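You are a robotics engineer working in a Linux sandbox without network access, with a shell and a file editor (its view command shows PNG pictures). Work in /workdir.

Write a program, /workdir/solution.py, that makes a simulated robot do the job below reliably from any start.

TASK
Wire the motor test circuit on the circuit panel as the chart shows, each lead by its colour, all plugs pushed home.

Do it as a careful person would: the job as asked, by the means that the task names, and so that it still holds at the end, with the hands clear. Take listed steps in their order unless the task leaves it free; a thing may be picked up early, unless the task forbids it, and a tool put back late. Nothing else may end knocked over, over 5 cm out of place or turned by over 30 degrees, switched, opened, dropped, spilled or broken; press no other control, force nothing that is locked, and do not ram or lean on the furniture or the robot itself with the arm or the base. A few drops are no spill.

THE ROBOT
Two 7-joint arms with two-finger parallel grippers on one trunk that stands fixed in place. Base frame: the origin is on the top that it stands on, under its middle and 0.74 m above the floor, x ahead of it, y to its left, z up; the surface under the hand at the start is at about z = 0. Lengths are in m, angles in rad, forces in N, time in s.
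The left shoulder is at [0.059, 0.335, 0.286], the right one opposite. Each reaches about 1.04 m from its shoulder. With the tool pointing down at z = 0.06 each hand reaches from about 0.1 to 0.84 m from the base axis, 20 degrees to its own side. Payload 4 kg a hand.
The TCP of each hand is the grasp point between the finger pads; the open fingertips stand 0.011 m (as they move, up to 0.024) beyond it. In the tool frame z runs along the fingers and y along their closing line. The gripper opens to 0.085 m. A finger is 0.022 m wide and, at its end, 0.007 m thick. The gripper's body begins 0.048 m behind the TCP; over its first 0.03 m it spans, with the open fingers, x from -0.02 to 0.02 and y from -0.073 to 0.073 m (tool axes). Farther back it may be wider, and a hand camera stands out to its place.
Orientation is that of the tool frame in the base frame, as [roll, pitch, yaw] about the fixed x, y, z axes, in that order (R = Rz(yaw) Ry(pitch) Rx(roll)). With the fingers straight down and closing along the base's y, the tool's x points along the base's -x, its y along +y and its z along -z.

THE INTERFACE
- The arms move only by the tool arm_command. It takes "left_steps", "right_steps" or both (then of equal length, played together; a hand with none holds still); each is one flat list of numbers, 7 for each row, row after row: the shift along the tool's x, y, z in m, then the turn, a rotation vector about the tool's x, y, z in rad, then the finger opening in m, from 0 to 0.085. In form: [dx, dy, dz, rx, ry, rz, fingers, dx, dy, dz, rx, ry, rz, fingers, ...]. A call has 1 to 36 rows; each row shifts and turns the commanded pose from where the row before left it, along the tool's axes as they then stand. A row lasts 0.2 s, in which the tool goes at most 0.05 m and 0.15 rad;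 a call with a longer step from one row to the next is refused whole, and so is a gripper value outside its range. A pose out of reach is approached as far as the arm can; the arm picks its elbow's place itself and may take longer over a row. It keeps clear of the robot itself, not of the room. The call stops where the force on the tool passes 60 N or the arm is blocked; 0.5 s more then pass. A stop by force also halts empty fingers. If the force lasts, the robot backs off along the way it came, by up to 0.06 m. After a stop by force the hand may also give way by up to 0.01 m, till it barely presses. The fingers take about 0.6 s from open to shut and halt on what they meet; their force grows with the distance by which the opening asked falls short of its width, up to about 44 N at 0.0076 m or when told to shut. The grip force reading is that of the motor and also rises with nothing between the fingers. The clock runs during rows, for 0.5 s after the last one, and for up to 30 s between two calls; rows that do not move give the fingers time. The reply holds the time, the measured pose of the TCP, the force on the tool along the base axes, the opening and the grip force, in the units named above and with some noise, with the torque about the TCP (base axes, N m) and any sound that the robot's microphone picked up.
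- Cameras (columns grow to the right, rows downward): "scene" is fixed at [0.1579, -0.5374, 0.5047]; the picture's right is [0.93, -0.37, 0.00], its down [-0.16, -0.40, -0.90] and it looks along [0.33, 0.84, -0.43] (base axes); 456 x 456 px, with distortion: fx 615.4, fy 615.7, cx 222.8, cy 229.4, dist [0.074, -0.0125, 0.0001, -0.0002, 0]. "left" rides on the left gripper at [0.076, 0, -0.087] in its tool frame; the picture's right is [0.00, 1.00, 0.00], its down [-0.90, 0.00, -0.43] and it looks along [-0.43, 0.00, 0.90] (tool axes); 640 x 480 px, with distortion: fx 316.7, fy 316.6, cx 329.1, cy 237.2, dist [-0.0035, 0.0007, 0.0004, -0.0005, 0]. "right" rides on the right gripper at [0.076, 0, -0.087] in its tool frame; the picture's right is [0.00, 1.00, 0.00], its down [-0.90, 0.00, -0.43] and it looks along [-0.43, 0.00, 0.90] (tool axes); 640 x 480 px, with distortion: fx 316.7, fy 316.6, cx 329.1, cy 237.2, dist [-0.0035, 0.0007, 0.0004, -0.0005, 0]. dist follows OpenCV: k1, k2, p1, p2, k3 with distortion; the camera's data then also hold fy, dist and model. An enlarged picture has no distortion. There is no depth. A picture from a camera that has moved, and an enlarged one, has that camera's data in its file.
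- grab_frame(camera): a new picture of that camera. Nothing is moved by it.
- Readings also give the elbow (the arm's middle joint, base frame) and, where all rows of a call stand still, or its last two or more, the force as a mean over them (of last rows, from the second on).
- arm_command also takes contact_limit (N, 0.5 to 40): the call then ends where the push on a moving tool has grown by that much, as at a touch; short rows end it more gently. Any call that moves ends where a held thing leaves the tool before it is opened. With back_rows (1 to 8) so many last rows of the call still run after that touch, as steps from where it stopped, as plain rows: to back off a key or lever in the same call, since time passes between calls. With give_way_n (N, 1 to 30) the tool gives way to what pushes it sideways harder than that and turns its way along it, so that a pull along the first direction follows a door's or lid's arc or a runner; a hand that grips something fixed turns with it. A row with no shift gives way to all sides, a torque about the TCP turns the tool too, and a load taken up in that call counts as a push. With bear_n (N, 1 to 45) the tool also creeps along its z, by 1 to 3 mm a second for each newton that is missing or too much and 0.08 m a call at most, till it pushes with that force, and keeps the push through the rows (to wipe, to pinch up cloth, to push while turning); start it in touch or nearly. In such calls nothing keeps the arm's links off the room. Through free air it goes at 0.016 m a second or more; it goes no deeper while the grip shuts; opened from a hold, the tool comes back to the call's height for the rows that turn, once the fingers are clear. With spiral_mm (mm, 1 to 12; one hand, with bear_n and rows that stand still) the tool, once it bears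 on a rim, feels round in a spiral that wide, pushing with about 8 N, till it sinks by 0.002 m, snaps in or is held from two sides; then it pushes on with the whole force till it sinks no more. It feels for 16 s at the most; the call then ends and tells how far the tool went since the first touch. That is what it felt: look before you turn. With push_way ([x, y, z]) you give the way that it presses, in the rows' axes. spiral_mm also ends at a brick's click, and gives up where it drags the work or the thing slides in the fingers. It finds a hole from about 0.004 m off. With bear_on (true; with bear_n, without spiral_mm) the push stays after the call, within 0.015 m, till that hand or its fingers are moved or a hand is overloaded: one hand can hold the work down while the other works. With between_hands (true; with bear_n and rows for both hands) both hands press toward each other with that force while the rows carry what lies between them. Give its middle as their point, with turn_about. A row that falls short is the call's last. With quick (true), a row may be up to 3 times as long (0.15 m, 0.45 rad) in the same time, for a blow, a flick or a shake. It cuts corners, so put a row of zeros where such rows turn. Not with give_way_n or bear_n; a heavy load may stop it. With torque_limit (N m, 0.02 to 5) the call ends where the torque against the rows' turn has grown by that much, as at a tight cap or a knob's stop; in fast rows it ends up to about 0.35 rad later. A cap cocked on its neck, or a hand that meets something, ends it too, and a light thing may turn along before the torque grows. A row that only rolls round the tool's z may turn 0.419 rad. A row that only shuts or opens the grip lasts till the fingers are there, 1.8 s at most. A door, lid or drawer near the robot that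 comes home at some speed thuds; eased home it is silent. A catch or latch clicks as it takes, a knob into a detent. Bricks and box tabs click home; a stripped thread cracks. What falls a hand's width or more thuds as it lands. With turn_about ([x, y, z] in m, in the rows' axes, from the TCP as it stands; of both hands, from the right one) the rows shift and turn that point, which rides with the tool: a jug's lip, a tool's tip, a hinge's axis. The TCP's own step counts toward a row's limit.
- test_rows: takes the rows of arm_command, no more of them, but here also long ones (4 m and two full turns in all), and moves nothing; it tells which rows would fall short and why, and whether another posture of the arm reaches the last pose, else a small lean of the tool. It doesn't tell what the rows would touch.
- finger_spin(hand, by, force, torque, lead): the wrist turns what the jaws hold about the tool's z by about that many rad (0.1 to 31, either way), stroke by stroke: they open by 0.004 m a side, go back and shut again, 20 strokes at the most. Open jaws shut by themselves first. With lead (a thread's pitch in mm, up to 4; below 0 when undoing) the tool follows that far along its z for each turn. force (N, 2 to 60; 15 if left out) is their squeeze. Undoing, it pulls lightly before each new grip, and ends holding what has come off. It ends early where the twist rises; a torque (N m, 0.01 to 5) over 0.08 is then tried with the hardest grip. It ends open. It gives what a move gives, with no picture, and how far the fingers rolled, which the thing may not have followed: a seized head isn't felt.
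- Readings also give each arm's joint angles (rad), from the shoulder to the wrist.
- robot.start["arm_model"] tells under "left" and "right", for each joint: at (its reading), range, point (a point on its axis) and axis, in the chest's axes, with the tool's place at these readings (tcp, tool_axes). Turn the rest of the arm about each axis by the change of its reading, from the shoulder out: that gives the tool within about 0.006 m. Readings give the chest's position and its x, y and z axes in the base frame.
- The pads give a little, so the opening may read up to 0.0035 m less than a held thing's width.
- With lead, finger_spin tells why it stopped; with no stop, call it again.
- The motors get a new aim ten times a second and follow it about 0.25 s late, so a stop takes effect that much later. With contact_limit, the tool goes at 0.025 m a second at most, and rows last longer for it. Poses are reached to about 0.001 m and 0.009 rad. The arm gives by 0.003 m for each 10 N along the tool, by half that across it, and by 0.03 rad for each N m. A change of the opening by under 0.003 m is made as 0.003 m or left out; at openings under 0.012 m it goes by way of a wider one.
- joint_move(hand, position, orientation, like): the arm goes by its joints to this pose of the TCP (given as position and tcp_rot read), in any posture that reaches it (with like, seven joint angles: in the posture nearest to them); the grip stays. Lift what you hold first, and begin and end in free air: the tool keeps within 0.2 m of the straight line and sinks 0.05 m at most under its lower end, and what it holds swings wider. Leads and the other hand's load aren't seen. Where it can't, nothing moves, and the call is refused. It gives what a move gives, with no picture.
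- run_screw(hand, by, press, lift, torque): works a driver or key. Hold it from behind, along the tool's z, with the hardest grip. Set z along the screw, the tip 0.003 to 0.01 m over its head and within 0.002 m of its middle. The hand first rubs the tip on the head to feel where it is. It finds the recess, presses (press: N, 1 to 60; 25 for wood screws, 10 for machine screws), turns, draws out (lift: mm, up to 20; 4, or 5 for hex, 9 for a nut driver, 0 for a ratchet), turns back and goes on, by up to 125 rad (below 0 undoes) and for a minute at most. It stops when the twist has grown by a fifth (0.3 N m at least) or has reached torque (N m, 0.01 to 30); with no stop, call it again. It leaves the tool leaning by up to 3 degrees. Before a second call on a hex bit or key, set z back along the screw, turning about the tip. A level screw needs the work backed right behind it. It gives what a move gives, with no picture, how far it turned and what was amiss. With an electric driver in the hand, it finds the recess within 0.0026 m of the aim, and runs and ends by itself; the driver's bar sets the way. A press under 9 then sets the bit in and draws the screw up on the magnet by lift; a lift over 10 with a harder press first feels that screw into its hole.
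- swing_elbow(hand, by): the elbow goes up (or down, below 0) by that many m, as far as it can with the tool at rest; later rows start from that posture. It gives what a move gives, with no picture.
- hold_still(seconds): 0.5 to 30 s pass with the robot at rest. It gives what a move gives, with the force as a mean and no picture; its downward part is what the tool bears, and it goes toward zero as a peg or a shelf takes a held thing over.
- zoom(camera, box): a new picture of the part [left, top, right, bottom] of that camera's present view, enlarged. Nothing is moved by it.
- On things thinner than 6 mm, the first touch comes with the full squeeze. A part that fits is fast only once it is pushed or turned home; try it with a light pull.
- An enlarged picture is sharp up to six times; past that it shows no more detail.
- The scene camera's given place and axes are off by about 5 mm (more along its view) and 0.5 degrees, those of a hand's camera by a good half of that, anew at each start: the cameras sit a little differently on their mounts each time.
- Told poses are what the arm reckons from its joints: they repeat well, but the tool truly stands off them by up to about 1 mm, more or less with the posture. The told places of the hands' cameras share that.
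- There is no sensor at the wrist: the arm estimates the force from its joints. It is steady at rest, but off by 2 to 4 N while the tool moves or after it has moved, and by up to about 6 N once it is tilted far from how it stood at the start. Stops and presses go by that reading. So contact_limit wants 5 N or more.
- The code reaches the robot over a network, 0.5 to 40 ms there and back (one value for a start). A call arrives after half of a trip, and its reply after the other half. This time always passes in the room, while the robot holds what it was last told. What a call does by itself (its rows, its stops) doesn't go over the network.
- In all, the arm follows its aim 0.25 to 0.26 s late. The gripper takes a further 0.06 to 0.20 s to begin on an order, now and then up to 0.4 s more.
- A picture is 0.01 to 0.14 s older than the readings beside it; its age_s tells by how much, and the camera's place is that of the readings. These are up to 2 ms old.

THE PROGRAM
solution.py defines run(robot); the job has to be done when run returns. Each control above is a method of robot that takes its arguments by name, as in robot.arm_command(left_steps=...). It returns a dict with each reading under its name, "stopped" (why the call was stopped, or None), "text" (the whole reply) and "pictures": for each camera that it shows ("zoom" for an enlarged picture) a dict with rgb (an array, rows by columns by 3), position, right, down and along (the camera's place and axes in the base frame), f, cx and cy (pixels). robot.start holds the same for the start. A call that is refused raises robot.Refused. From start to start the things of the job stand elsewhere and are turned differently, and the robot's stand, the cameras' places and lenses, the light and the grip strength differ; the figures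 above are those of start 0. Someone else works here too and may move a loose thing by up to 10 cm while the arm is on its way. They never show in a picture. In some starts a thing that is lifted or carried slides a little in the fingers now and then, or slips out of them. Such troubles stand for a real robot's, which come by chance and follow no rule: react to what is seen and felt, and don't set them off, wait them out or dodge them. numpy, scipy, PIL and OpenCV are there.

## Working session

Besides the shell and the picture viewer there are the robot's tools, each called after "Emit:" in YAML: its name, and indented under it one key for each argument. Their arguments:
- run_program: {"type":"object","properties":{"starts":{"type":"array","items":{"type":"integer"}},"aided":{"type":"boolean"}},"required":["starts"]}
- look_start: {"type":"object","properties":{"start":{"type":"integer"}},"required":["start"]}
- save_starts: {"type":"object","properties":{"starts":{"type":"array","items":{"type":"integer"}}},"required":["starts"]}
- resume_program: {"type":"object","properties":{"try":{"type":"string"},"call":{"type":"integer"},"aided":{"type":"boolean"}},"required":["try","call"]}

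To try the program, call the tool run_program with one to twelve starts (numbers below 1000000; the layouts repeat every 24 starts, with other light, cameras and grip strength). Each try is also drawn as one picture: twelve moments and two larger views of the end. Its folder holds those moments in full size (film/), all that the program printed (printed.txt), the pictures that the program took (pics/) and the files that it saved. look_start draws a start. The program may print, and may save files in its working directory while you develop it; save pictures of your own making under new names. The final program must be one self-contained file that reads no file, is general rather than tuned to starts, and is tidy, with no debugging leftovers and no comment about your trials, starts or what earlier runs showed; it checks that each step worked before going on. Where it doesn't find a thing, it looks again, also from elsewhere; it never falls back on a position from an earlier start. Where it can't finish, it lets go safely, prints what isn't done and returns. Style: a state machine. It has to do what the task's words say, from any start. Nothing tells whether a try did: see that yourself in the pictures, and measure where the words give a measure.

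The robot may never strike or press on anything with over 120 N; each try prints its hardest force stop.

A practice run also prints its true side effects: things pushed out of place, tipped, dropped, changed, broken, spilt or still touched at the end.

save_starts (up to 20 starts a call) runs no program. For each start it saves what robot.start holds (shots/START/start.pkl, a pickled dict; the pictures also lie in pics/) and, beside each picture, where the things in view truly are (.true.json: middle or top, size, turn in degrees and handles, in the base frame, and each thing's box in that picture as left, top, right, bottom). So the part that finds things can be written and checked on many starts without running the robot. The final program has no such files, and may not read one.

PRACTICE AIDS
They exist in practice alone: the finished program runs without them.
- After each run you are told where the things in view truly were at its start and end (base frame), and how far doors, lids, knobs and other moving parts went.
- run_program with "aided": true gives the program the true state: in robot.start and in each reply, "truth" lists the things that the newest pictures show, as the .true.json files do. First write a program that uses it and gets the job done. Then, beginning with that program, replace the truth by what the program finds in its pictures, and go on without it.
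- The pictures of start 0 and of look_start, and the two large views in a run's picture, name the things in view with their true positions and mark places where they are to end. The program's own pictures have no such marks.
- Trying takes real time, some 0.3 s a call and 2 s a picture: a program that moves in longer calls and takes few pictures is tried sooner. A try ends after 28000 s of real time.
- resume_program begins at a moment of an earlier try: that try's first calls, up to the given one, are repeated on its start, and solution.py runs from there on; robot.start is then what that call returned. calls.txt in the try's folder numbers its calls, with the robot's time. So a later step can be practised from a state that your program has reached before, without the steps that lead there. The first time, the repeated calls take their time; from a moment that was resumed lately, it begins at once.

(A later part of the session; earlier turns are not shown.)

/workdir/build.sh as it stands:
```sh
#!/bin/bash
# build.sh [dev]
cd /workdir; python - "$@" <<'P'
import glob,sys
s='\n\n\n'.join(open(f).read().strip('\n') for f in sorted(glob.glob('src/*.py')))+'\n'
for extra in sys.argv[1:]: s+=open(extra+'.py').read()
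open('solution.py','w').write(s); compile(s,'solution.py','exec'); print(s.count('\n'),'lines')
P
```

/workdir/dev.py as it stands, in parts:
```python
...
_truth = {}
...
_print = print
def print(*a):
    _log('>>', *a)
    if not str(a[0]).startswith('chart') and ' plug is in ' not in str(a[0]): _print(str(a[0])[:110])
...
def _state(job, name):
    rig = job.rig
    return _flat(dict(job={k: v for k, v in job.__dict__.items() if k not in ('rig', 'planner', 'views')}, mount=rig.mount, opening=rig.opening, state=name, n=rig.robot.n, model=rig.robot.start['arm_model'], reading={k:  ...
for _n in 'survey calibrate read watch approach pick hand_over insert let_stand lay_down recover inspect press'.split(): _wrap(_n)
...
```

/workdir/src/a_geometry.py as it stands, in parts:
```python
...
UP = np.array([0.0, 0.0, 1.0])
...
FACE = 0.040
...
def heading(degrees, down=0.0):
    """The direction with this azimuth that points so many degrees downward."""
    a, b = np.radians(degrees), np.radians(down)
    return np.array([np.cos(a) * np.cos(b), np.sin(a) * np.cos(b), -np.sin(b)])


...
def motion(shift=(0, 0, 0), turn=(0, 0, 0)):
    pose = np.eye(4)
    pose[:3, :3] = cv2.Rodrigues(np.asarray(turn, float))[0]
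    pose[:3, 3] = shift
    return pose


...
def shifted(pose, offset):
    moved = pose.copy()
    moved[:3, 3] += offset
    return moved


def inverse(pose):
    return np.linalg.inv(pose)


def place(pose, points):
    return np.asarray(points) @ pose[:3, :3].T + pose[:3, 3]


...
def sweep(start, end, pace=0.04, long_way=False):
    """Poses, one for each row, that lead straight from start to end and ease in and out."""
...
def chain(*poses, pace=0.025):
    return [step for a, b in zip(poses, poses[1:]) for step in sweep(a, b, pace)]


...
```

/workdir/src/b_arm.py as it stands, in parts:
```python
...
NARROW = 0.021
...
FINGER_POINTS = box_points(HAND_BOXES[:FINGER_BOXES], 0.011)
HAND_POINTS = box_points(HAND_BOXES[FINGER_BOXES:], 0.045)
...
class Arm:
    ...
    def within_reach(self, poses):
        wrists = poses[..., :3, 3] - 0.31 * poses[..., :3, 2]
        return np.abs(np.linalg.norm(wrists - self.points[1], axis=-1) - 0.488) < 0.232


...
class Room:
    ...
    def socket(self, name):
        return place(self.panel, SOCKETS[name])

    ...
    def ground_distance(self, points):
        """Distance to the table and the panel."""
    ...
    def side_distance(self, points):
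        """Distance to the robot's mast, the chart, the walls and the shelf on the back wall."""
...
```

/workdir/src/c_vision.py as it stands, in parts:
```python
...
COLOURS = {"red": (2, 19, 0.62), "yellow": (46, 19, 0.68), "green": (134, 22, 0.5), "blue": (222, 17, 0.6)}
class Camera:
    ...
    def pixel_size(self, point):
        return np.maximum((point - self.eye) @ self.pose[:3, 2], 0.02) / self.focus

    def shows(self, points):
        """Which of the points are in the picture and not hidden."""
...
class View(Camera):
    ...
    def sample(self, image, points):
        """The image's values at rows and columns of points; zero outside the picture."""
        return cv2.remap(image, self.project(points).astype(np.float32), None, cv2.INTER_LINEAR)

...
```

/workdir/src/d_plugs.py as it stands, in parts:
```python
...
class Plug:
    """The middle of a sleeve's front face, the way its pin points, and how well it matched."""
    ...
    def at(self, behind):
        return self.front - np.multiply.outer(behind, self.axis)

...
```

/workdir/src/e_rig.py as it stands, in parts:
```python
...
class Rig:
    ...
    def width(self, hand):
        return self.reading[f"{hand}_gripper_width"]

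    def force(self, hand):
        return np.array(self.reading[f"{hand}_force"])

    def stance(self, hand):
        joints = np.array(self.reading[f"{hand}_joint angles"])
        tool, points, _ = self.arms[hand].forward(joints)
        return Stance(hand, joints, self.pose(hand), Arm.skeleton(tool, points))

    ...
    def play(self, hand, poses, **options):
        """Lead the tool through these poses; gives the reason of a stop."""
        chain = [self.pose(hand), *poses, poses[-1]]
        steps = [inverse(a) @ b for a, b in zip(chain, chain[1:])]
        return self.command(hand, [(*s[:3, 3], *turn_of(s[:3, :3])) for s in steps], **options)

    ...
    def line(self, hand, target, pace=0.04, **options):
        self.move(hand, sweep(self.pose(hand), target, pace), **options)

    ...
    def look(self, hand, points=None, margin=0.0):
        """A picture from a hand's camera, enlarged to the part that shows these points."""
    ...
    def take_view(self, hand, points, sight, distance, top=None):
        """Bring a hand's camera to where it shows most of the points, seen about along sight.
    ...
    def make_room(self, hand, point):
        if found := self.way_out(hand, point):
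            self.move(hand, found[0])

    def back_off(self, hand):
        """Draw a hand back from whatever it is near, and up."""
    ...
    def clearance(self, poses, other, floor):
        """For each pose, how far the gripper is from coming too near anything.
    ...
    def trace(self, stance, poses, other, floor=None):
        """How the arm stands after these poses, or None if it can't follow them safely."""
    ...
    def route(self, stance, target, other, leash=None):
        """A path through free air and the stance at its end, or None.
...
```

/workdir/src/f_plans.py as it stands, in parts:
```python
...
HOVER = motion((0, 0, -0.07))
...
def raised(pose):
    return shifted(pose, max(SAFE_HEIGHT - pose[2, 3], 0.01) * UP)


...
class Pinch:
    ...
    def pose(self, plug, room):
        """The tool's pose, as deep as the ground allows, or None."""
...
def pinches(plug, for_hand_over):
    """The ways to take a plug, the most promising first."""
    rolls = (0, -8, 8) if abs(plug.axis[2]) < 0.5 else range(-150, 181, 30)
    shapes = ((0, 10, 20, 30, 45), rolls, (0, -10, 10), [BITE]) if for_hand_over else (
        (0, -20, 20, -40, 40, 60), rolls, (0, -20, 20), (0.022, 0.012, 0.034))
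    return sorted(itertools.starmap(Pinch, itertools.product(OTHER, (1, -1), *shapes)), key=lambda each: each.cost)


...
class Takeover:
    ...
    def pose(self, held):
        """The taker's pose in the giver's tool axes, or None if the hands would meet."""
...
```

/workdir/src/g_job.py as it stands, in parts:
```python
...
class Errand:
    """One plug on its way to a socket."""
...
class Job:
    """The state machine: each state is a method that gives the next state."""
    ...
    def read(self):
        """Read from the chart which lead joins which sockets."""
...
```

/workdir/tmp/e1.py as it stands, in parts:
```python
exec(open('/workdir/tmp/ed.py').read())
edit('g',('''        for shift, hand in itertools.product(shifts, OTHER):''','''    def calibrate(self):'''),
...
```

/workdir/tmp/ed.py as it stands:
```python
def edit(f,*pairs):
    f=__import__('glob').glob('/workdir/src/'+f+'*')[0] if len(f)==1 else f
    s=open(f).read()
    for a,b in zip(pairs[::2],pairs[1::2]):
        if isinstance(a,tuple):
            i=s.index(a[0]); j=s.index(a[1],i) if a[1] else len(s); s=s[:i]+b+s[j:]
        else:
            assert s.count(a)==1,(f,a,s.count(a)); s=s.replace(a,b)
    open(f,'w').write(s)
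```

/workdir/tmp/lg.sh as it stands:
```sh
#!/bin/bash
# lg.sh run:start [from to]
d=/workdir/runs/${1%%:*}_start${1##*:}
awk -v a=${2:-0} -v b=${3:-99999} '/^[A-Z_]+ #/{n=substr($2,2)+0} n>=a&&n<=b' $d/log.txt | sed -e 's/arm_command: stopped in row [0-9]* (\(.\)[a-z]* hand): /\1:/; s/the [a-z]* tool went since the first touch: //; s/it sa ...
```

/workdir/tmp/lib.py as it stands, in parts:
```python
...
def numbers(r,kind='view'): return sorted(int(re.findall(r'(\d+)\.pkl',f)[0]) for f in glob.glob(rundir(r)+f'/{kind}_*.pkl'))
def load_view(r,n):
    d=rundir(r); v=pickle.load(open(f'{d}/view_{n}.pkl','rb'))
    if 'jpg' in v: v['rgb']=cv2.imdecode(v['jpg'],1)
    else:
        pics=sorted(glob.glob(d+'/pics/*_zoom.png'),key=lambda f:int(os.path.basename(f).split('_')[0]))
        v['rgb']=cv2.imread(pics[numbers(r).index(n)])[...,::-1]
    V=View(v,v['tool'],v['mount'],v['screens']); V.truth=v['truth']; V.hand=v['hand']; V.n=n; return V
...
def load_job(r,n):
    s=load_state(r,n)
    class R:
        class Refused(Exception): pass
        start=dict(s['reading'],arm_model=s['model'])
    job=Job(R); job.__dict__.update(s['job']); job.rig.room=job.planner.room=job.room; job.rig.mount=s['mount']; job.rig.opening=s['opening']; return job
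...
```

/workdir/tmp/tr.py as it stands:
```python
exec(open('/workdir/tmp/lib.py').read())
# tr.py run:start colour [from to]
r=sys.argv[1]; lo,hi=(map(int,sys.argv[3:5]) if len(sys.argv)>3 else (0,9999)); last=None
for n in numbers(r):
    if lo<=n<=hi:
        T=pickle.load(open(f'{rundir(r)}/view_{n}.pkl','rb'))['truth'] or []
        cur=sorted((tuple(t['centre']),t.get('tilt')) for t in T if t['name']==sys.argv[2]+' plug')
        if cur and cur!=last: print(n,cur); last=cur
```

View /workdir/tmp/a.png

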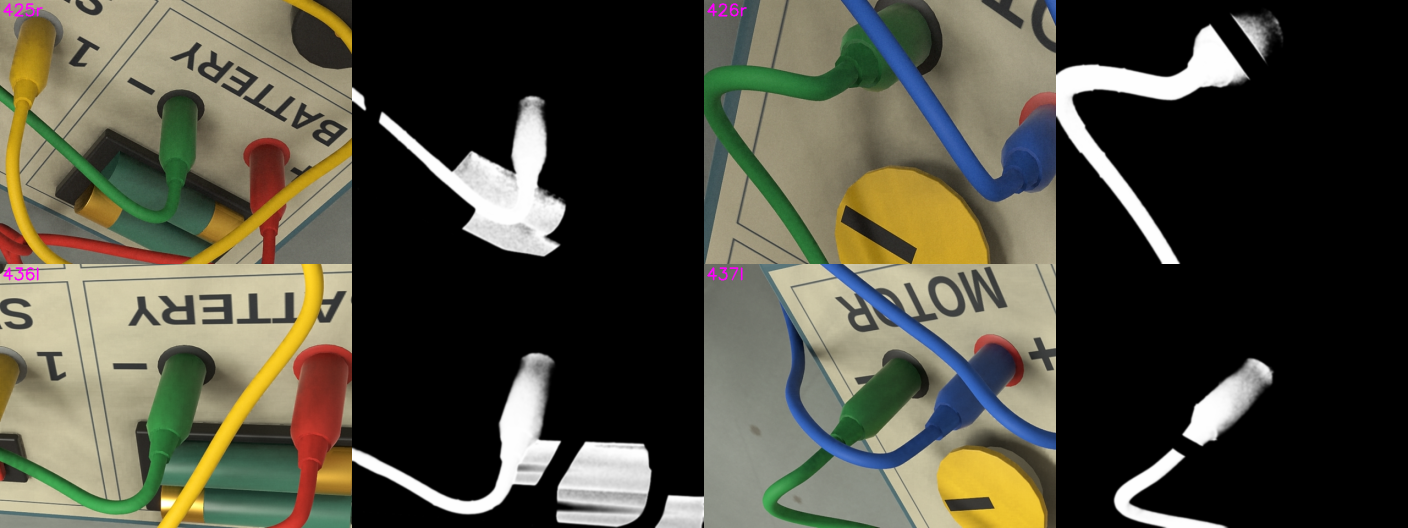

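```bash
cd /workdir; export OMP_NUM_THREADS=1 OPENBLAS_NUM_THREADS=1; grep -n "COLOURS = " -A2 src/*.py; cat > tmp/hue.py <<'P'
exec(open('/workdir/tmp/lib.py').read())
for r in sys.argv[1:]:
    out={}
    for n in numbers(r)[::2]:
        V=load_view(r,n); hsv=cv2.cvtColor(cv2.GaussianBlur(V.rgb,(0,0),1),cv2.COLOR_RGB2HSV)
        for t in V.truth or []:
            if t['name'].endswith(' plug'):
                c=t['name'].split()[0]; p=np.array(t['centre'])
                if t['tilt']<5: p=p-0.005*UP
                if V.shows(p[None])[0] and V.pixel_size(p)<0.0008:
                    h,s,v=V.sample(hsv,p[None,None])[0,0]
                    d=(h-COLOURS[c][0]+180)%360-180
                    if abs(d)<(75 if c=='green' else 30) and s>0.15: out.setdefault(c,[]).append((d,s))
        h,s,v=hsv[::8,::8].reshape(-1,3).T
    print(r,' '.join('%s %s s%.2f'%(c[0],np.percentile(np.array(x)[:,0],[3,50,97]).round().astype(int),np.percentile(np.array(x)[:,1],10)) for c,x in sorted(out.items())))
P
python tmp/hue.py 015:4 015:8 015:10 015:11 015:14 015:15 014:1 014:2 014:3 014:6 014:7 013:5 013:9 013:19 013:0
```

```text
src/c_vision.py:4:COLOURS = {"red": (2, 19, 0.62), "yellow": (46, 19, 0.68), "green": (134, 22, 0.5), "blue": (222, 17, 0.6)}
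src/c_vision.py-5-
src/c_vision.py-6-
015:4 b [-2 -1  4] s0.47 g [-26 -13  -6] s0.47 r [2 4 5] s0.71 y [-4 -2  0] s0.77
015:8 b [-1  0  2] s0.56 g [-18  -8  -2] s0.45 r [0 2 3] s0.69 y [-3 -1  0] s0.76
015:10 b [0 1 2] s0.56 g [-13  -3   7] s0.45 r [-2  1  7] s0.62 y [-2  0  1] s0.76
015:11 b [-1  2  4] s0.59 g [-6  2  9] s0.45 r [-4  0  3] s0.60 y [-22   1   3] s0.61
015:14 b [-9  1  3] s0.54 g [-15  -2   5] s0.42 r [-3  1  2] s0.55 y [-4 -1  1] s0.55
015:15 b [-1  0  2] s0.52 g [-17  -5  -1] s0.45 r [0 2 4] s0.63 y [-3  0  2] s0.52
014:1 b [0 1 4] s0.58 g [-15  -3   1] s0.47 r [-1  1  3] s0.68 y [-4 -1  0] s0.64
014:2 b [0 1 5] s0.47 g [-26  -5   1] s0.45 r [-1  2  5] s0.61 y [-8 -2 23] s0.60
014:3 b [0 1 4] s0.48 g [-36 -13  -3] s0.47 r [0 2 4] s0.68 y [-6 -4  0] s0.75
014:6 b [-1  1  3] s0.52 g [-16  -3  18] s0.42 r [0 2 4] s0.66 y [-5  0  9] s0.74
014:7 b [-1  1  3] s0.52 g [-20  -5  -1] s0.44 r [1 2 7] s0.71 y [-3 -1 -1] s0.77
013:5 b [0 1 3] s0.53 g [-67  -7   0] s0.41 r [0 1 3] s0.66 y [-5 -2  1] s0.70
013:9 b [-1  0  1] s0.61 g [-7  1 28] s0.50 r [0 1 6] s0.66 y [0 2 8] s0.70
013:19 b [-2  0  2] s0.58 g [-17  -5   2] s0.46 r [0 2 5] s0.60 y [-1  1  2] s0.76
013:0 b [-1  0  4] s0.40 g [-18  -5   1] s0.46 r [1 2 3] s0.61 y [-5 -1 17] s0.62
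```

```bash
cd /workdir; export OMP_NUM_THREADS=1 OPENBLAS_NUM_THREADS=1; sed -i 's/"green": (134, 22, 0.5)/"green": (122, 32, 0.5)/' src/c_vision.py; W=200 tmp/lg.sh 015:11 | grep -v "^PICK\|^LET_STAND\|^RECOVER#[0-9]*$" | sed -e 's/held \[[^]]*\] ang [0-9]* moved \[[^]]*\]//g' | cut -c1-150 | grep -v "^INSERT\|^HAND_OVER" | sed -n 14,34p; cat tmp/t17.py
```

```text
WATCH#156 | blue MOTOR + [0.277 0.091 0.006] az 81 el 0 m 0.30 ('left', 1, 0, 0, 0, 0.007) True {'r': 2, 'y': 2, 'b': 1}
APPROACH#160 | make room right | make room left | [0.278 0.092 0.011] az 92 el -42 m 0.42 err [0.6 0.7 1.5] tilt 42/52
LAY_DOWN#179
WATCH#183 | blue MOTOR + [0.239 0.144 0.006] az 53 el 0 m 0.55 ('left', -1, 0, 0, -10, 0.007) True {'r': 2, 'y': 2, 'b': 1}
APPROACH#187 | make room right | [0.24 0.145 0.006] az 52 el 0 m 0.52 err [-0.4 -0.3 -0.5] tilt 0/90
WATCH#224 | yellow SWITCH 1 [0.361 0.241 0.006] az -160 el 0 m 0.67 ('right', 1, 0, 0, 0, 0.007) True {'r': 2, 'y': 2}
APPROACH#228 | make room left | [0.361 0.24 0.006] az -160 el 0 m 0.65 err [ 1. -0.7 -0.5] tilt 0/90
WATCH#304 | panel [225. -79.7] -102.7 | red BATTERY + [0.228 0.331 0.006] az -164 el 0 m 0.38 ('left', 1, 20, 0, -10, 0.007) True {'r': 2, 'y': 1} | c
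APPROACH#330 | [0.228 0.328 0.006] az -161 el 0 m 0.59 err [-0.3 0.2 -0.5] tilt 0/90
WATCH#382 | red SWITCH 2 [0.266 0.163 0.006] az 117 el 0 m 0.65 ('left', 1, 10, 0, 0, 0.007) True {'r': 1, 'y': 1}
APPROACH#386 | make room right | [0.266 0.163 0.006] az 116 el 0 m 0.63 err [ 0.4 -0.5 -0.5] tilt 0/90
WATCH#415 | no view right | no view right | panel [225.6 -79. ] -102.7 | cpu 46 |>> watch: no plug was found that a hand can take
WATCH#477
INSPECT#477 | make room left | panel [225.8 -79. ] -102.7 | stands yellow None | make room right | panel [225.7 -79. ] -102.6 | stands yellow None | m
WATCH#502 | no view right | no view right | panel [226.1 -79.4] -102.7 | cpu 57 |>> watch: no plug was found that a hand can take
WATCH#566
INSPECT#566 | make room left | panel [225.2 -79. ] -102.6 | stands yellow None | make room right | panel [225.1 -79.3] -102.7 | stands yellow None | m
WATCH#593 | panel [225. -81.6] -102.7 | no view right | no view right | panel [226.4 -79.4] -102.8 | cpu 45 |>> watch: no plug was found that a hand c
WATCH#659
INSPECT#659 | make room left | panel [225.7 -79.3] -102.7 | stands yellow None | make room right | panel [225.5 -79.6] -102.7 | stands yellow None | m
WATCH#685 | panel [225.4 -80.4] -102.7 | no view right | no view right | panel [226.3 -79.3] -102.8 | yellow METER + [0.189 0.096 0.006] az 154 el 0 m
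exec(open('/workdir/tmp/lib.py').read())
r,st,colour=sys.argv[1],int(sys.argv[2]),sys.argv[3]; job=load_job(r,st); nxt=min([n for n in numbers(r,'state') if n>st]+[9999])
N=[n for n in numbers(r) if st<n<=nxt]; ims=[]
for a,b in zip(N,N[1:]):
    A,B=load_view(r,a),load_view(r,b)
    if b==a+1 and A.hand=='left' and B.hand=='right':
        P=find_plugs([A,B],colour,job.room,job.standing); print(a,[(p.front,p.axis,round(p.match,2)) for p in P],len(blobs(A,colour)),len(blobs(B,colour)))
        ims+=[draw(A,P),draw(B,P)]
        for p in P[:1]:
            pl=[(q,q.pose(p,job.room)) for q in pinches(p,False) if q.hand=='left']; pl=[(q,g) for q,g in pl if g is not None]
            print('   poses',len(pl),'room',sum(job.has_room(p,g,MM) for q,g in pl),sum(job.has_room(p,g,-0.008) for q,g in pl),'clear',sum(job.rig.clearance([g],None,None)[0]>0 for q,g in pl))
sheet(ims[:12],4,0.55)
```

```bash
cd /workdir; export OMP_NUM_THREADS=1 OPENBLAS_NUM_THREADS=1; python tmp/t17.py 015:11 415 yellow | cut -c1-200 | head -14; python - <<'P'
exec(open('/workdir/tmp/lib.py').read())
job=load_job('015:11',415); rig=job.rig; room=job.room
print(room.walls, room.panel[:3,3], rig.pose('left')[:3,3], rig.pose('right')[:3,3])
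p=Plug(np.array([0.189,0.096,0.0055]),heading(154))
from collections import Counter
for direct in (True,False):
    C=Counter()
    for q in pinches(p,direct):
        g=q.pose(p,room)
        if g is None: C[q.hand,'nopose']+=1; continue
        top=raised(g@HOVER)
        if not rig.arms[q.hand].within_reach(np.array([g,g@HOVER,top])).all(): C[q.hand,'reach']+=1; continue
        if rig.clearance([g],None,None)<0: C[q.hand,'clear']+=1; continue
        f=rig.route(rig.stance(q.hand),top,None)
        if not f: C[q.hand,'route']+=1; continue
        if not rig.trace(f[1],chain(top,g@HOVER,g,g@HOVER,top),None): C[q.hand,'trace']+=1; continue
        C[q.hand,'ok']+=1
        if C[q.hand,'ok']<3: print(q)
    print(direct,C)
P
```

```text
418 [(array([0.19 , 0.094, 0.006]), array([-0.9  ,  0.436,  0.   ]), np.float64(0.31))] 1 0
   poses 24 room 16 24 clear 4
423 [(array([0.19 , 0.095, 0.006]), array([-0.903,  0.43 ,  0.   ]), np.float64(0.35))] 7 6
   poses 40 room 24 40 clear 10
429 [(array([0.19 , 0.096, 0.006]), array([-0.893,  0.451,  0.   ]), np.float64(0.49))] 2 1
   poses 44 room 26 44 clear 10
434 [] 0 0
440 [] 4 10
444 [(array([0.192, 0.095, 0.006]), array([-0.904,  0.428,  0.   ]), np.float64(0.41))] 0 2
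   poses 40 room 22 40 clear 10
448 [(array([0.19 , 0.095, 0.006]), array([-0.9  ,  0.436,  0.   ]), np.float64(0.34))] 0 1
   poses 36 room 22 36 clear 6
453 [(array([0.189, 0.096, 0.006]), array([-0.898,  0.44 ,  0.   ]), np.float64(0.46))] 5 5
   poses 58 room 36 58 clear 10
{'left': (array([ 0.009,  1.   , -0.   ]), np.float64(0.4496851691416661)), 'back': (array([ 1.   , -0.009, -0.   ]), np.float64(0.6550000000000001))} [ 0.225 -0.079  0.   ] [ 0.309 -0.016  0.224] [ 0.2   -0.091  0.16 ]
True Counter({('left', 'nopose'): 60, ('right', 'nopose'): 60, ('right', 'clear'): 30, ('left', 'clear'): 26, ('left', 'reach'): 4})
Pinch(hand='right', side=1, lean=-20, roll=8, skew=-20, bite=0.012)
Pinch(hand='right', side=-1, lean=-40, roll=8, skew=0, bite=0.012)
False Counter({('left', 'nopose'): 268, ('right', 'nopose'): 268, ('right', 'clear'): 46, ('left', 'reach'): 42, ('left', 'clear'): 14, ('right', 'route'): 7, ('right', 'ok'): 3})
```

View /workdir/tmp/a.png

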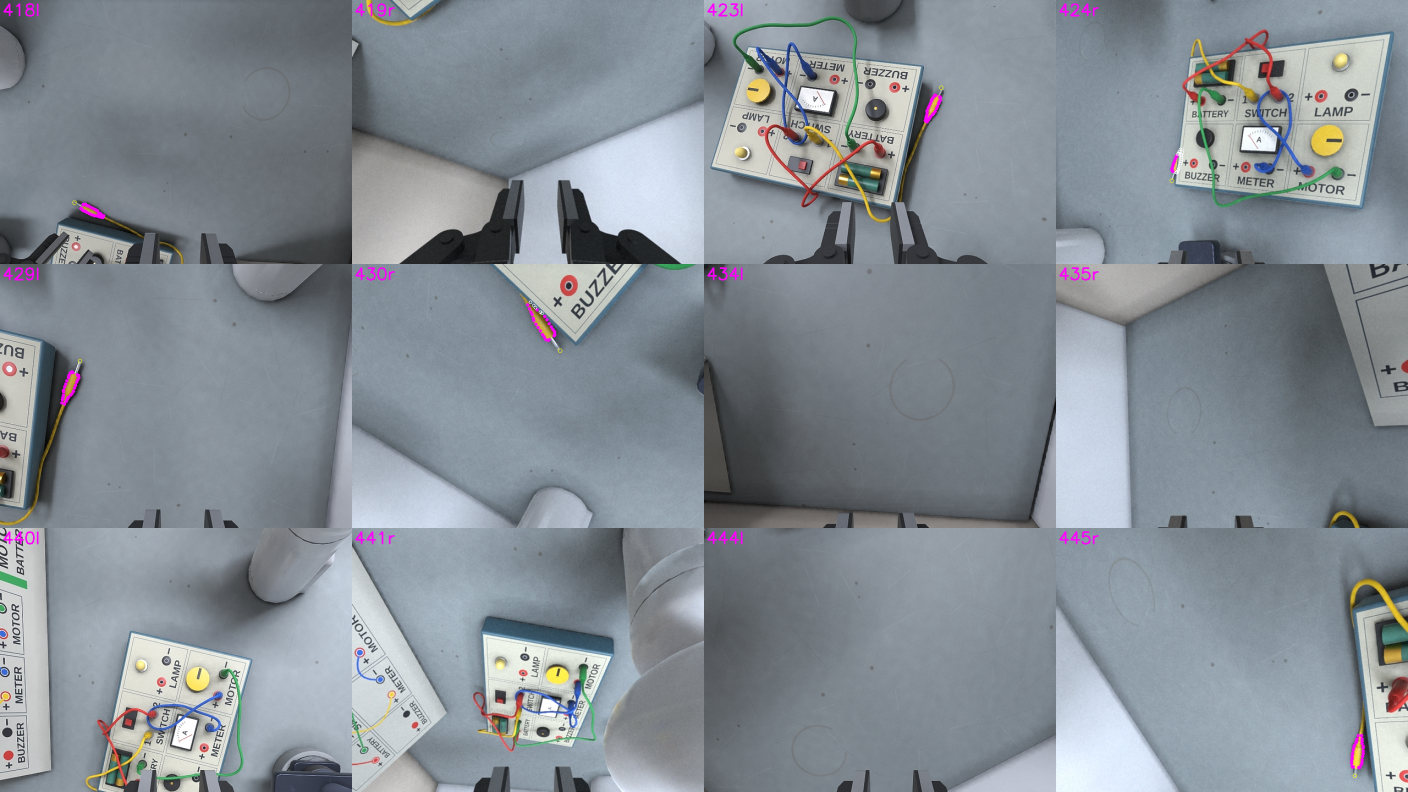

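```bash
cd /workdir; export OMP_NUM_THREADS=1 OPENBLAS_NUM_THREADS=1; python - <<'P'
exec(open('/workdir/tmp/lib.py').read())
job=load_job('015:11',415); rig=job.rig; room=job.room
p=Plug(np.array([0.189,0.096,0.0055]),heading(154)); print(FACE, room.ground_distance(p.at(np.array([0,0.022]))+0.03*UP), rig.arms['left'].points[1], place(inverse(room.panel),p.ends))
for q in pinches(p,True):
    g=q.pose(p,room)
    if g is None or q.hand!='left' or q.lean not in (0,20): continue
    F,H=place(g,FINGER_POINTS),place(g,HAND_POINTS)
    print(q.side,q.lean,q.roll,q.skew,'gF %.1f gH %.1f side %.1f'%(room.ground_distance(F).min()*1e3,room.ground_distance(H).min()*1e3,room.side_distance(H).min()*1e3), HAND_POINTS[room.ground_distance(H).argmin()], rig.arms['left'].within_reach(g))
P
python tmp/tr.py 015:11 yellow 200 330 | cut -c1-120 | head
```

```text
0.04 [0.027 0.022] [0.061 0.335 0.286] [[-0.167 -0.09   0.005]
 [-0.155 -0.04   0.005]]
1 0 0 0 gF 1.5 gH -1.0 side 88.0 [-0.014 -0.041 -0.013] True
-1 0 0 0 gF 1.5 gH -1.0 side 97.8 [ 0.014  0.041 -0.013] True
1 0 0 -10 gF 1.5 gH -1.0 side 94.5 [-0.014 -0.041 -0.013] True
1 0 8 0 gF 0.8 gH 6.0 side 106.4 [-0.014 -0.041 -0.013] False
-1 0 0 -10 gF 1.5 gH -1.0 side 94.5 [ 0.014  0.041 -0.013] True
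-1 0 8 0 gF 0.8 gH 6.0 side 106.4 [ 0.014  0.041 -0.013] False
1 0 8 10 gF 0.9 gH 5.9 side 99.8 [-0.014 -0.041 -0.013] False
1 20 8 0 gF 0.8 gH 2.8 side 126.1 [-0.014 -0.041 -0.013] True
-1 0 8 10 gF 0.9 gH 5.9 side 112.1 [ 0.014  0.041 -0.013] False
-1 20 8 0 gF 0.8 gH 2.8 side 126.1 [ 0.014  0.041 -0.013] True
1 20 8 -10 gF 0.9 gH 3.1 side 119.1 [-0.014 -0.041 -0.013] True
1 20 8 10 gF 0.9 gH 2.3 side 131.5 [-0.014 -0.041 -0.013] True
-1 20 8 -10 gF 0.9 gH 3.1 side 119.1 [ 0.014  0.041 -0.013] True
-1 20 8 10 gF 0.9 gH 2.3 side 131.7 [ 0.014  0.041 -0.013] True
201 [((0.358, 0.276, 0.006), 90), ((0.369, 0.244, 0.006), 90)]
239 [((0.341, 0.228, 0.012), 64), ((0.358, 0.181, 0.176), 50)]
248 [((0.186, 0.091, 0.016), 52), ((0.259, -0.068, 0.124), 0)]
249 [((0.186, 0.091, 0.016), 52), ((0.259, -0.068, 0.123), 0)]
261 [((0.197, 0.09, 0.014), 59), ((0.258, -0.07, 0.125), 4)]
262 [((0.197, 0.09, 0.014), 59), ((0.258, -0.07, 0.125), 3)]
282 [((0.208, 0.091, 0.008), 75), ((0.259, -0.07, 0.125), 4)]
307 [((0.198, 0.091, 0.006), 90), ((0.259, -0.07, 0.05), 1)]
```

```bash
cd /workdir; export OMP_NUM_THREADS=1 OPENBLAS_NUM_THREADS=1; cat tmp/mkresume.py; cat > expA.py <<'P'

def _tp(job, hand='right'):
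    job.rig.look(hand)
    return [(t['centre'], t['yaw']) for t in _truth['t'] if 'panel' in t['name']]
def _pick(self):
    rig, errand, hand = self.rig, self.errand, self.errand.pinch.hand
    rig.take_view('right', self.socket_points, heading(60, 60), 0.36)
    grip = errand.pinch.pose(errand.plug, self.room)
    rig.line(hand, grip @ motion(-0.016 * UP), 0.02)
    rig.play(hand, sweep(rig.pose(hand), grip, 0.004), contact_limit=8)
    rig.grip(hand, 0)
    rig.line(hand, shifted(rig.pose(hand), 0.015 * UP))
    _print('start', rig.force(hand), _tp(self))
    for goal in ((0.30, 0.44), (0.32, 0.47), (0.33, 0.49), (0.34, 0.51), (0.35, 0.53), (0.36, 0.55), (0.37, 0.57), (0.38, 0.59)):
        p = rig.pose(hand); q = p.copy(); q[:2, 3] = goal
        st = rig.play(hand, sweep(p, q, 0.005), contact_limit=25)
        _print(rig.pose(hand)[:3, 3], (st or '')[:30], rig.force(hand), rig.width(hand), _tp(self))
    rig.look('left'); rig.grip(hand, NARROW); rig.back_off(hand)
    raise SystemExit
_pick.__name__ = 'pick'; Job.pick = _pick
_run0 = run
def run(robot):
    try: _run0(robot)
    except SystemExit: pass
P
python tmp/mkresume.py 015:15 59; ./build.sh dev resume expA; sed -n 58,62p runs/015_start15/calls.txt | cut -c1-100
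```

```text
import sys,base64,glob
r,s=sys.argv[1].split(':'); d=glob.glob(f'/workdir/runs/{r}_start{s}')[0]
open('/workdir/resume.py','w').write('_RESUME = %r\n' % base64.b64encode(open(f'{d}/state_{sys.argv[2]}.pkl','rb').read()))
2221 lines
58 114.9 s arm_command
59 114.9 s zoom
60 116.8 s arm_command
61 118.7 s arm_command
62 120.0 s arm_command
```

Emit:
resume_program:
  try: "runs/015_start15"
  call: 59
  aided: true

```text
start 15: the program ran to its end; ended at 145 s after 25 calls; force stops 0; side effects: none; picture: runs/016_start15/film.png
truly, at the start (base frame, m): red patch lead middle [0.393, 0.597, 0.002]; yellow patch lead middle [0.362, 0.322, 0.002]; yellow plug middle [0.271, 0.385, 0.006], turned -116.0 degrees; yellow plug middle [0.256, 0.354, 0.006], turned -116.0 degrees; blue patch lead middle [0.579, 0.451, 0.002]; blue plug middle [0.469, 0.461, 0.006], turned -87.0 degrees; blue plug middle [0.471, 0.427, 0.006], turned -87.0 degrees; green patch lead middle [0.573, 0.359, 0.002]; green plug middle [0.462, 0.364, 0.006], turned -84.0 degrees; green plug middle [0.466, 0.33, 0.006], turned -84.0 degrees; circuit panel middle [0.304, 0.165, 0.028], turned -96.0 degrees; wiring chart middle [0.591, 0.087, 0.133], turned -86.0 degrees
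truly, at the end (base frame, m): red patch lead middle [0.393, 0.597, 0.002]; red plug middle [0.285, 0.575, 0.006], turned -70.0 degrees; red plug middle [0.296, 0.543, 0.006], turned -70.0 degrees; yellow patch lead middle [0.407, 0.471, 0.004]; yellow plug middle [0.294, 0.431, 0.006], turned -72.0 degrees; yellow plug middle [0.379, 0.588, 0.007], turned -152.0 degrees; blue patch lead middle [0.579, 0.451, 0.002]; blue plug middle [0.469, 0.461, 0.006], turned -86.0 degrees; blue plug middle [0.471, 0.427, 0.006], turned -85.0 degrees; green patch lead middle [0.573, 0.359, 0.002]; green plug middle [0.462, 0.364, 0.006], turned -84.0 degrees; green plug middle [0.466, 0.33, 0.006], turned -84.0 degrees; circuit panel middle [0.292, 0.175, 0.028], turned -90.0 degrees; wiring chart middle [0.591, 0.087, 0.133], turned -86.0 degrees
start [ 1.5 -3.3 -0.9] [([0.304, 0.165, 0.028], -96.0)]
[0.299 0.439 0.045]  [ 2.9 -4.3 -0.3] 0.0108 [([0.299, 0.17, 0.028], -93.0)]
[0.32  0.47  0.045]  [ 3.8 -4.8  0.9] 0.0108 [([0.292, 0.175, 0.028], -90.0)]
[0.328 0.491 0.045]  [ 0.4 -2.8  2. ] 0.0108 [([0.292, 0.175, 0.028], -90.0)]
[0.341 0.51  0.045]  [-1.1 -1.9  1.7] 0.0108 [([0.292, 0.175, 0.028], -90.0)]
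[0.35  0.53  0.045]  [ 0.9 -1.1  3. ] 0.0108 [([0.292, 0.175, 0.028], -90.0)]
[0.359 0.55  0.045]  [ 0.3 -0.4  2.4] 0.0108 [([0.292, 0.175, 0.028], -90.0)]
[0.369 0.57  0.045]  [ 0.5 -0.1  2.4] 0.0108 [([0.292, 0.175, 0.028], -90.0)]
[0.38  0.59  0.045]  [-0.7 -0.6  1.7] 0.0108 [([0.292, 0.175, 0.028], -90.0)]
t=145 calls=84
```

```bash
cd /workdir; export OMP_NUM_THREADS=1 OPENBLAS_NUM_THREADS=1; cat > expA.py <<'P'

def _tp(job, hand):
    job.rig.look(hand)
    return [(t['centre'], t['tilt']) for t in _truth['t'] if 'panel' in t['name'] or t['name'] == 'yellow plug' and t['tilt'] < 30]
def _ph(self):
    rig, hand = self.rig, self.holder
    _print(hand, rig.force(hand), _tp(self, hand))
    for i in range(7):
        rig.play(hand, sweep(rig.pose(hand), shifted(rig.pose(hand), 0.003 * UP), 0.001))
        _print(round(self.held_height * 1000, 1), rig.force(hand), _tp(self, hand))
    rig.line(hand, shifted(rig.pose(hand), 0.03 * UP), 0.005); _print(_tp(self, hand))
    raise SystemExit
Job.push_home = _ph
def _watch(self):
    name = 'SWITCH 1'
    self.seated.remove(name)
    self.rig.make_room('left', self.room.panel[:3, 3])
    self.errand = Errand('yellow', name, Plug(self.room.socket(name), -UP)); return self.press
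_watch.__name__ = 'watch'; Job.watch = _watch
_run0 = run
def run(robot):
    try: _run0(robot)
    except SystemExit: pass
P
python tmp/mkresume.py 015:11 415; ./build.sh dev resume expA
```

```text
2220 lines
```

Emit:
resume_program:
  try: "runs/015_start11"
  call: 415
  aided: true

```text
start 11: the program crashed; ended at 973 s after 1 calls; force stops 0; side effects: none; picture: runs/017_start11/film.png
truly, at the start (base frame, m): red patch lead middle [0.346, 0.35, 0.002]; red plug middle [0.237, 0.331, 0.006], turned -72.0 degrees; red plug middle [0.247, 0.299, 0.006], turned -72.0 degrees; yellow patch lead middle [0.467, 0.297, 0.002]; yellow plug middle [0.358, 0.276, 0.006], turned -70.0 degrees; yellow plug middle [0.369, 0.244, 0.006], turned -70.0 degrees; blue patch lead middle [0.357, 0.207, 0.002]; blue plug middle [0.248, 0.195, 0.006], turned -75.0 degrees; blue plug middle [0.256, 0.162, 0.006], turned -75.0 degrees; green patch lead middle [0.438, 0.13, 0.002]; green plug middle [0.328, 0.141, 0.006], turned -87.0 degrees; green plug middle [0.33, 0.107, 0.006], turned -87.0 degrees; circuit panel middle [0.225, -0.079, 0.028], turned -103.0 degrees; wiring chart middle [0.542, -0.206, 0.133], turned -91.0 degrees
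truly, at the end (base frame, m): red patch lead middle [0.306, -0.065, 0.07]; red plug middle [0.279, 0.014, 0.05], turned -148.0 degrees; red plug middle [0.252, -0.103, 0.05], turned -95.0 degrees; yellow patch lead middle [0.301, 0.011, 0.045]; yellow plug middle [0.198, 0.091, 0.006], turned -115.0 degrees; yellow plug middle [0.259, -0.07, 0.05], turned -4.0 degrees; blue patch lead middle [0.199, -0.104, 0.07]; blue plug middle [0.151, -0.133, 0.05], turned -66.0 degrees; blue plug middle [0.162, -0.083, 0.05], turned 61.0 degrees; green patch lead middle [0.166, -0.059, 0.086]; green plug middle [0.143, -0.166, 0.05], turned 153.0 degrees; green plug middle [0.271, -0.019, 0.05], turned 68.0 degrees; circuit panel middle [0.225, -0.079, 0.028], turned -103.0 degrees; wiring chart middle [0.542, -0.206, 0.133], turned -91.0 degrees
t=973 calls=416
Traceback (most recent call last):
  File "solution.py", line 2219, in run
    try: _run0(robot)
         ~~~~~^^^^^^^
  File "solution.py", line 2195, in run
    try: job.run()
         ~~~~~~~^^
  File "solution.py", line 1499, in run
    state = state()
  File "solution.py", line 2115, in g
    _pickle.dump({k: v for k, v in self.__dict__.items() if k not in ('rig', 'planner', 'views')} | dict(mount=rig.mount, opening=rig.opening, state=name, reading={k: v for k, v in rig.reading.items() if k != 'pictures'}) if 0 else _state(self, name), open('state_%d.pkl' % rig.robot.n, 'wb'))
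    ~~~~~~~~~~~~^^^^^^^^^^^^^^^^^^^^^^^^^^^^^^^^^^^^^^^^^^^^^^^^^^^^^^^^^^^^^^^^^^^^^^^^^^^^^^^^^^^^^^^^^^^^^^^^^^^^^^^^^^^^^^^^^^^^^^^^^^^^^^^^^^^^^^^^^^^^^^^^^^^^^^^^^^^^^^^^^^^^^^^^^^^^^^^^^^^^^^^^^^^^^^^^^^^^^^^^^^^^^^^^^^^^^^^^^^^^^^^^^^^^^^^^^^^^^^^^^^^^^^^^^^^^^^^^^^^^^^^^^^^^^^^^^^^^^
AttributeError: Can't get local object 'run.<locals>.<lambda>'
```

```bash
cd /workdir; python - <<'P'
exec(open('tmp/ed.py').read())
s=open('dev.py').read()
i=s.index("_pickle.dump({k: v for k, v in self.__dict__"); j=s.index("_state(self, name), open(")
s=s[:i]+"_pickle.dump("+s[j:]
s=s.replace("if k not in ('rig', 'planner', 'views')}, mount","if k not in ('rig', 'planner', 'views', 'survey')}, mount")
open('dev.py','w').write(s)
P
./build.sh dev resume expA
```

```text
2220 lines
```

Emit:
resume_program:
  try: "runs/015_start11"
  call: 415
  aided: true

```text
start 11: the program ran to its end; ended at 996 s after 21 calls; force stops 0; side effects: cp yellow b is still touched; cp yellow lead is still touched; picture: runs/018_start11/film.png
truly, at the start (base frame, m): red patch lead middle [0.346, 0.35, 0.002]; red plug middle [0.237, 0.331, 0.006], turned -72.0 degrees; red plug middle [0.247, 0.299, 0.006], turned -72.0 degrees; yellow patch lead middle [0.467, 0.297, 0.002]; yellow plug middle [0.358, 0.276, 0.006], turned -70.0 degrees; yellow plug middle [0.369, 0.244, 0.006], turned -70.0 degrees; blue patch lead middle [0.357, 0.207, 0.002]; blue plug middle [0.248, 0.195, 0.006], turned -75.0 degrees; blue plug middle [0.256, 0.162, 0.006], turned -75.0 degrees; green patch lead middle [0.438, 0.13, 0.002]; green plug middle [0.328, 0.141, 0.006], turned -87.0 degrees; green plug middle [0.33, 0.107, 0.006], turned -87.0 degrees; circuit panel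 middle [0.225, -0.079, 0.028], turned -103.0 degrees; wiring chart middle [0.542, -0.206, 0.133], turned -91.0 degrees
truly, at the end (base frame, m): red patch lead middle [0.306, -0.065, 0.071]; red plug middle [0.279, 0.014, 0.05], turned -149.0 degrees; red plug middle [0.252, -0.103, 0.05], turned -95.0 degrees; yellow patch lead middle [0.298, 0.012, 0.052]; yellow plug middle [0.201, 0.091, 0.006], turned -107.0 degrees; yellow plug middle [0.26, -0.069, 0.099], turned -5.0 degrees; blue patch lead middle [0.199, -0.105, 0.07]; blue plug middle [0.151, -0.133, 0.05], turned -66.0 degrees; blue plug middle [0.162, -0.083, 0.05], turned 62.0 degrees; green patch lead middle [0.166, -0.059, 0.086]; green plug middle [0.143, -0.166, 0.05], turned 153.0 degrees; green plug middle [0.271, -0.019, 0.05], turned 68.0 degrees; circuit panel middle [0.225, -0.08, 0.028], turned -103.0 degrees; wiring chart middle [0.542, -0.206, 0.133], turned -91.0 degrees
right [-1.5  0.7  3.4] [([0.259, -0.07, 0.05], 1), ([0.225, -0.079, 0.028], 0)]
1.1 [-0.7  1.7 -6.2] [([0.259, -0.07, 0.05], 0), ([0.225, -0.079, 0.028], 0)]
3.7 [-0.9  1.4 -8. ] [([0.259, -0.07, 0.052], 0), ([0.225, -0.079, 0.028], 0)]
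8.7 [-1.8 -0.1 -3. ] [([0.259, -0.07, 0.057], 0), ([0.225, -0.08, 0.028], 0)]
11.0 [-1.   0.5 -3. ] [([0.259, -0.07, 0.06], 0), ([0.225, -0.08, 0.028], 0)]
15.0 [-0.8 -0.3 -0.5] [([0.259, -0.069, 0.064], 0), ([0.225, -0.08, 0.028], 0)]
18.0 [-0.8  0.2 -2.6] [([0.259, -0.069, 0.066], 0), ([0.225, -0.08, 0.028], 0)]
20.9 [-1.7 -0.7 -1.5] [([0.259, -0.069, 0.069], 0), ([0.225, -0.08, 0.028], 0)]
[([0.26, -0.069, 0.099], 0), ([0.225, -0.08, 0.028], 0)]
t=996 calls=436
```

```bash
cd /workdir; export OMP_NUM_THREADS=1 OPENBLAS_NUM_THREADS=1; grep -h "home True" runs/01[345]*/log.txt | sed 's/.*True \[//; s/\].*//' | awk '{print $3}' | sort -n | tr '\n' ' '; echo; awk '/^class Pattern/,/^def read_chart/' src/c_vision.py | sed -n 4,200p
```

```text
-13.1 -8.4 -7.4 -7.3 -7. -7. -6.6 -6.3 -5.4 -4.5 -4.5 -4.2 -3.6 -3.4 -3.3 -2.9 -2.7 -2.6 -2.2 -1.9 -1.9 -1.9 -1.4 -1.2 -0.6 -0.4 -0.4 -0.4 -0.4 -0.3 -0.2 -0.2 -0.1 -0.1 -0. -0. -0. 0. 0. 0. 0. 0. 0.1 0.1 0.2 0.2 0.2 0.3 0.3 0.3 0.3 0.3 0.3 0.3 0.3 0.4 0.4 0.4 0.4 0.4 0.5 0.5 0.5 0.5 0.5 0.5 0.5 0.5 0.5 0.5 0.6 0.6 0.6 0.6 0.6 0.6 0.6 0.6 0.7 0.7 0.7 0.7 0.8 0.8 0.8 0.8 0.8 0.8 0.9 0.9 0.9 0.9 0.9 1. 1. 1. 1. 1. 1. 1. 1.1 1.1 1.1 1.2 1.2 1.2 1.2 1.3 1.3 1.3 1.4 1.4 1.4 1.4 1.5 1.5 1.7 1.8 3. 
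    STEP = 0.003

    def __init__(self, face, low, high, marks):
        self.face = face
        self.points = grid(*(np.arange(a, b, self.STEP) for a, b in zip(low, high)))
        fine = grid(*(np.arange(3 * n) * MM + a - MM for a, n in zip(low, self.points.shape[1::-1])))
        shade = np.full(fine.shape[:2], 0.62, np.float32)
        for x, y, half_x, half_y, value in marks:
            shade[(np.abs(fine[..., 0] - x) < half_x) & (np.abs(fine[..., 1] - y) < half_y)] = value
        shade = cv2.resize(shade, self.points.shape[1::-1], interpolation=cv2.INTER_AREA)
        self.detail = self.detail_of(shade, np.ones_like(shade))

    @staticmethod
    def detail_of(shade, seen):
        sharp, soft = (cv2.GaussianBlur(shade * seen, (0, 0), blur)
                       / (cv2.GaussianBlur(seen, (0, 0), blur) + 1e-6) for blur in (0.9, 6))
        return (sharp / (soft + 1e-6) - 1) * seen

    def search(self, view, poses, reach):
        """The best match and its pose, sliding within the face by up to reach from each pose."""
        low, high = self.points[0, 0, :2] - reach, self.points[-1, -1, :2] + reach
        points = grid(*(np.arange(a, b + MM, self.STEP) for a, b in zip(low, high)))
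        blur = 0.4 * self.STEP / view.pixel_size(poses[len(poses) // 2][:3, 3])
        image = np.dstack([cv2.GaussianBlur(view.whiteness, (0, 0), max(blur, 0.5)), view.in_sight()])
        best = -1, None
        for pose in poses:
            shade, seen = cv2.split(view.sample(image, place(pose @ self.face, points)))
            detail = self.detail_of(shade, (seen > 0.99).astype(np.float32))
            detail += 0.01 * np.resize(np.float32([1, -1, 0]), detail.shape)
            match = cv2.matchTemplate(detail, self.detail, cv2.TM_CCOEFF_NORMED)
            row, column = np.unravel_index(match.argmax(), match.shape)
            if match.max() > best[0]:
                slide = self.face[:3, :3] @ (points[row, column] - self.points[0, 0])
                best = match.max(), pose @ motion(slide * (1, 1, 0))
        return best


def drawing_marks(middle, scale):
    """The sockets and the names under them, as they stand on the panel and on the chart."""
    marks = [(x, y, 0.0066, 0.0066, 0.6 if "SWITCH" in name else 0.3) for name, (x, y, _) in SOCKETS.items()]
    marks += [(x, (0.012, -0.080)[index // 3], 0.0045 * len(part), 0.005, 0.65)
              for index, (part, (x, *_)) in enumerate(zip(PARTS, PART_PLACES))]
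    return [(middle[0] + scale * x, middle[1] + scale * y, scale * a, scale * b, value)
            for x, y, a, b, value in marks]


PANEL_PATTERN = Pattern(PANEL_FACE, -PANEL_HALF - 0.008, PANEL_HALF + 0.008, [
    (0, 0, *PANEL_HALF, 0.4), (0, 0, *PANEL_HALF - 0.003, 1), *drawing_marks((0, 0), 1),
    *((*part, 0.3) for part in PART_PLACES), (*PART_PLACES[4] - (0, 0, 0.003, 0.003), 1.3)])
CHART_PATTERN = Pattern(CHART_FACE, (-0.21, 0.01), (0.21, 0.255), [
    (0, 0.15, 0.22, 0.15, 1), *drawing_marks(DRAWING_MIDDLE, DRAWING_SCALE),
    *((0.101, y, 0.0064, 0.0224, 0.25) for y in 0.058 + 0.0573 * np.arange(4)),
    *((0.155, y, 0.04, 0.006, 0.65) for y in 0.046 + 0.028 * np.arange(8))])


def find_discs(view, face, middles, radius, reach=0.005):
    """Where the discs that should be near these middles on a face are in the picture; NaN if unsure."""
    step = 0.25 * MM
    count = int((radius + reach) / step) + 9
    patch = grid(*[np.arange(-count, count + 1) * step] * 2)
    out = (np.linalg.norm(patch, axis=-1) - radius) / (0.55 * MM)
    kernel = out * np.exp(-out ** 2 / 2)
    kernel = np.where(kernel > 0, kernel / kernel[kernel > 0].sum(), -kernel / kernel[kernel < 0].sum())
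    ring = np.array([heading(a) for a in range(0, 360, 10)]) * [[[radius - MM]], [[radius + MM]]]
    found = np.full((len(middles), 2), np.nan)
    for index, middle in enumerate(middles):
        if not view.shows(place(face, middle + ring[1])).all():
            continue
        shade = view.sample(view.whiteness, place(face, middle + patch))
        fit = cv2.filter2D(shade, -1, kernel)
        near = np.where(np.linalg.norm(patch, axis=-1) < reach, fit, -np.inf)
        row, column = np.unravel_index(near.argmax(), near.shape)
        spot = middle + patch[row, column]
        for axis, (a, b, c) in enumerate((fit[row, column - 1:column + 2], fit[row - 1:row + 2, column])):
            spot[axis] += step * np.clip((c - a) / (4 * b - 2 * a - 2 * c + 1e-6), -1, 1)
        inner, outer = view.sample(view.whiteness, place(face, spot + ring))
        if (outer - inner).min() > 0.05 * np.median(outer) and outer.min() > 0.7 * np.median(outer):
            found[index] = view.project(place(face, spot))
    return found


def fit_pose(view, pose, points, pixels, least=3):
    """The pose on the table that brings a thing's points to these pixels; None if they disagree."""
    good = ~np.isnan(pixels[:, 0])
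    if good.sum() < least:
        return None
    size = view.pixel_size(pose[:3, 3]) / MM

    def misses(change):
        seen = view.project(place(pose @ on_table(*change), points[good]))
        return np.append(size * (seen - pixels[good]), 30 * change[2])

    fit = least_squares(misses, np.zeros(3), loss="soft_l1", f_scale=0.5, x_scale=0.01)
    return pose @ on_table(*fit.x) if np.median(np.abs(fit.fun)) < 0.9 else None


SOCKET_POINTS = np.array(list(SOCKETS.values()))
DOT_POINTS = DRAWING_MIDDLE + DRAWING_SCALE * SOCKET_POINTS * (1, 1, 0)


def turned(pose, degrees):
    return [pose @ on_table(0, 0, np.radians(each)) for each in degrees]


def search_panel(view, near=None):
    """The panel's rough pose from anywhere on the table or from near a pose, or None."""
    if near is None:
        _, near = PANEL_PATTERN.search(view, turned(on_table(0.3, 0.05, -np.pi / 2), range(-60, 61, 5)),
                                       (0.4, 0.33))
    match, pose = PANEL_PATTERN.search(view, turned(near, np.arange(-3, 3.1, 1)), 0.021)
    return pose if match > 0.4 else None


def panel_collars(view, pose):
    return find_discs(view, pose, SOCKET_POINTS, COLLAR)


def locate_panel(view, last=None):
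    """The panel's exact pose from its sockets, or None."""
    collars = None if last is None else panel_collars(view, last)
    if last is not None and (pose := fit_pose(view, last, SOCKET_POINTS, collars)) is not None:
        return pose
    if (rough := search_panel(view)) is not None:
        if (pose := fit_pose(view, rough, SOCKET_POINTS, panel_collars(view, rough))) is not None:
            return pose
    pose = None if last is None else fit_pose(view, last, SOCKET_POINTS, collars, least=2)
    return pose if pose is not None and gap(pose, last)[0] < 0.003 else None


def search_chart(view):
    """The chart's rough pose, or None."""
    poses = [on_table(0, 0, np.radians(yaw)) @ motion((0, offset, 0))
             for yaw in range(-110, -69, 5) for offset in np.arange(0.34, 0.66, 0.012)]
    _, near = CHART_PATTERN.search(view, poses, (0.45, 0.003))
    poses = [pose @ motion((0, offset, 0)) for pose in turned(near, np.arange(-4, 4.1, 1))
             for offset in np.arange(-0.012, 0.0121, 0.003)]
    match, pose = CHART_PATTERN.search(view, poses, (0.021, 0.003))
    return pose if match > 0.35 else None


def read_chart(view, chart):
```

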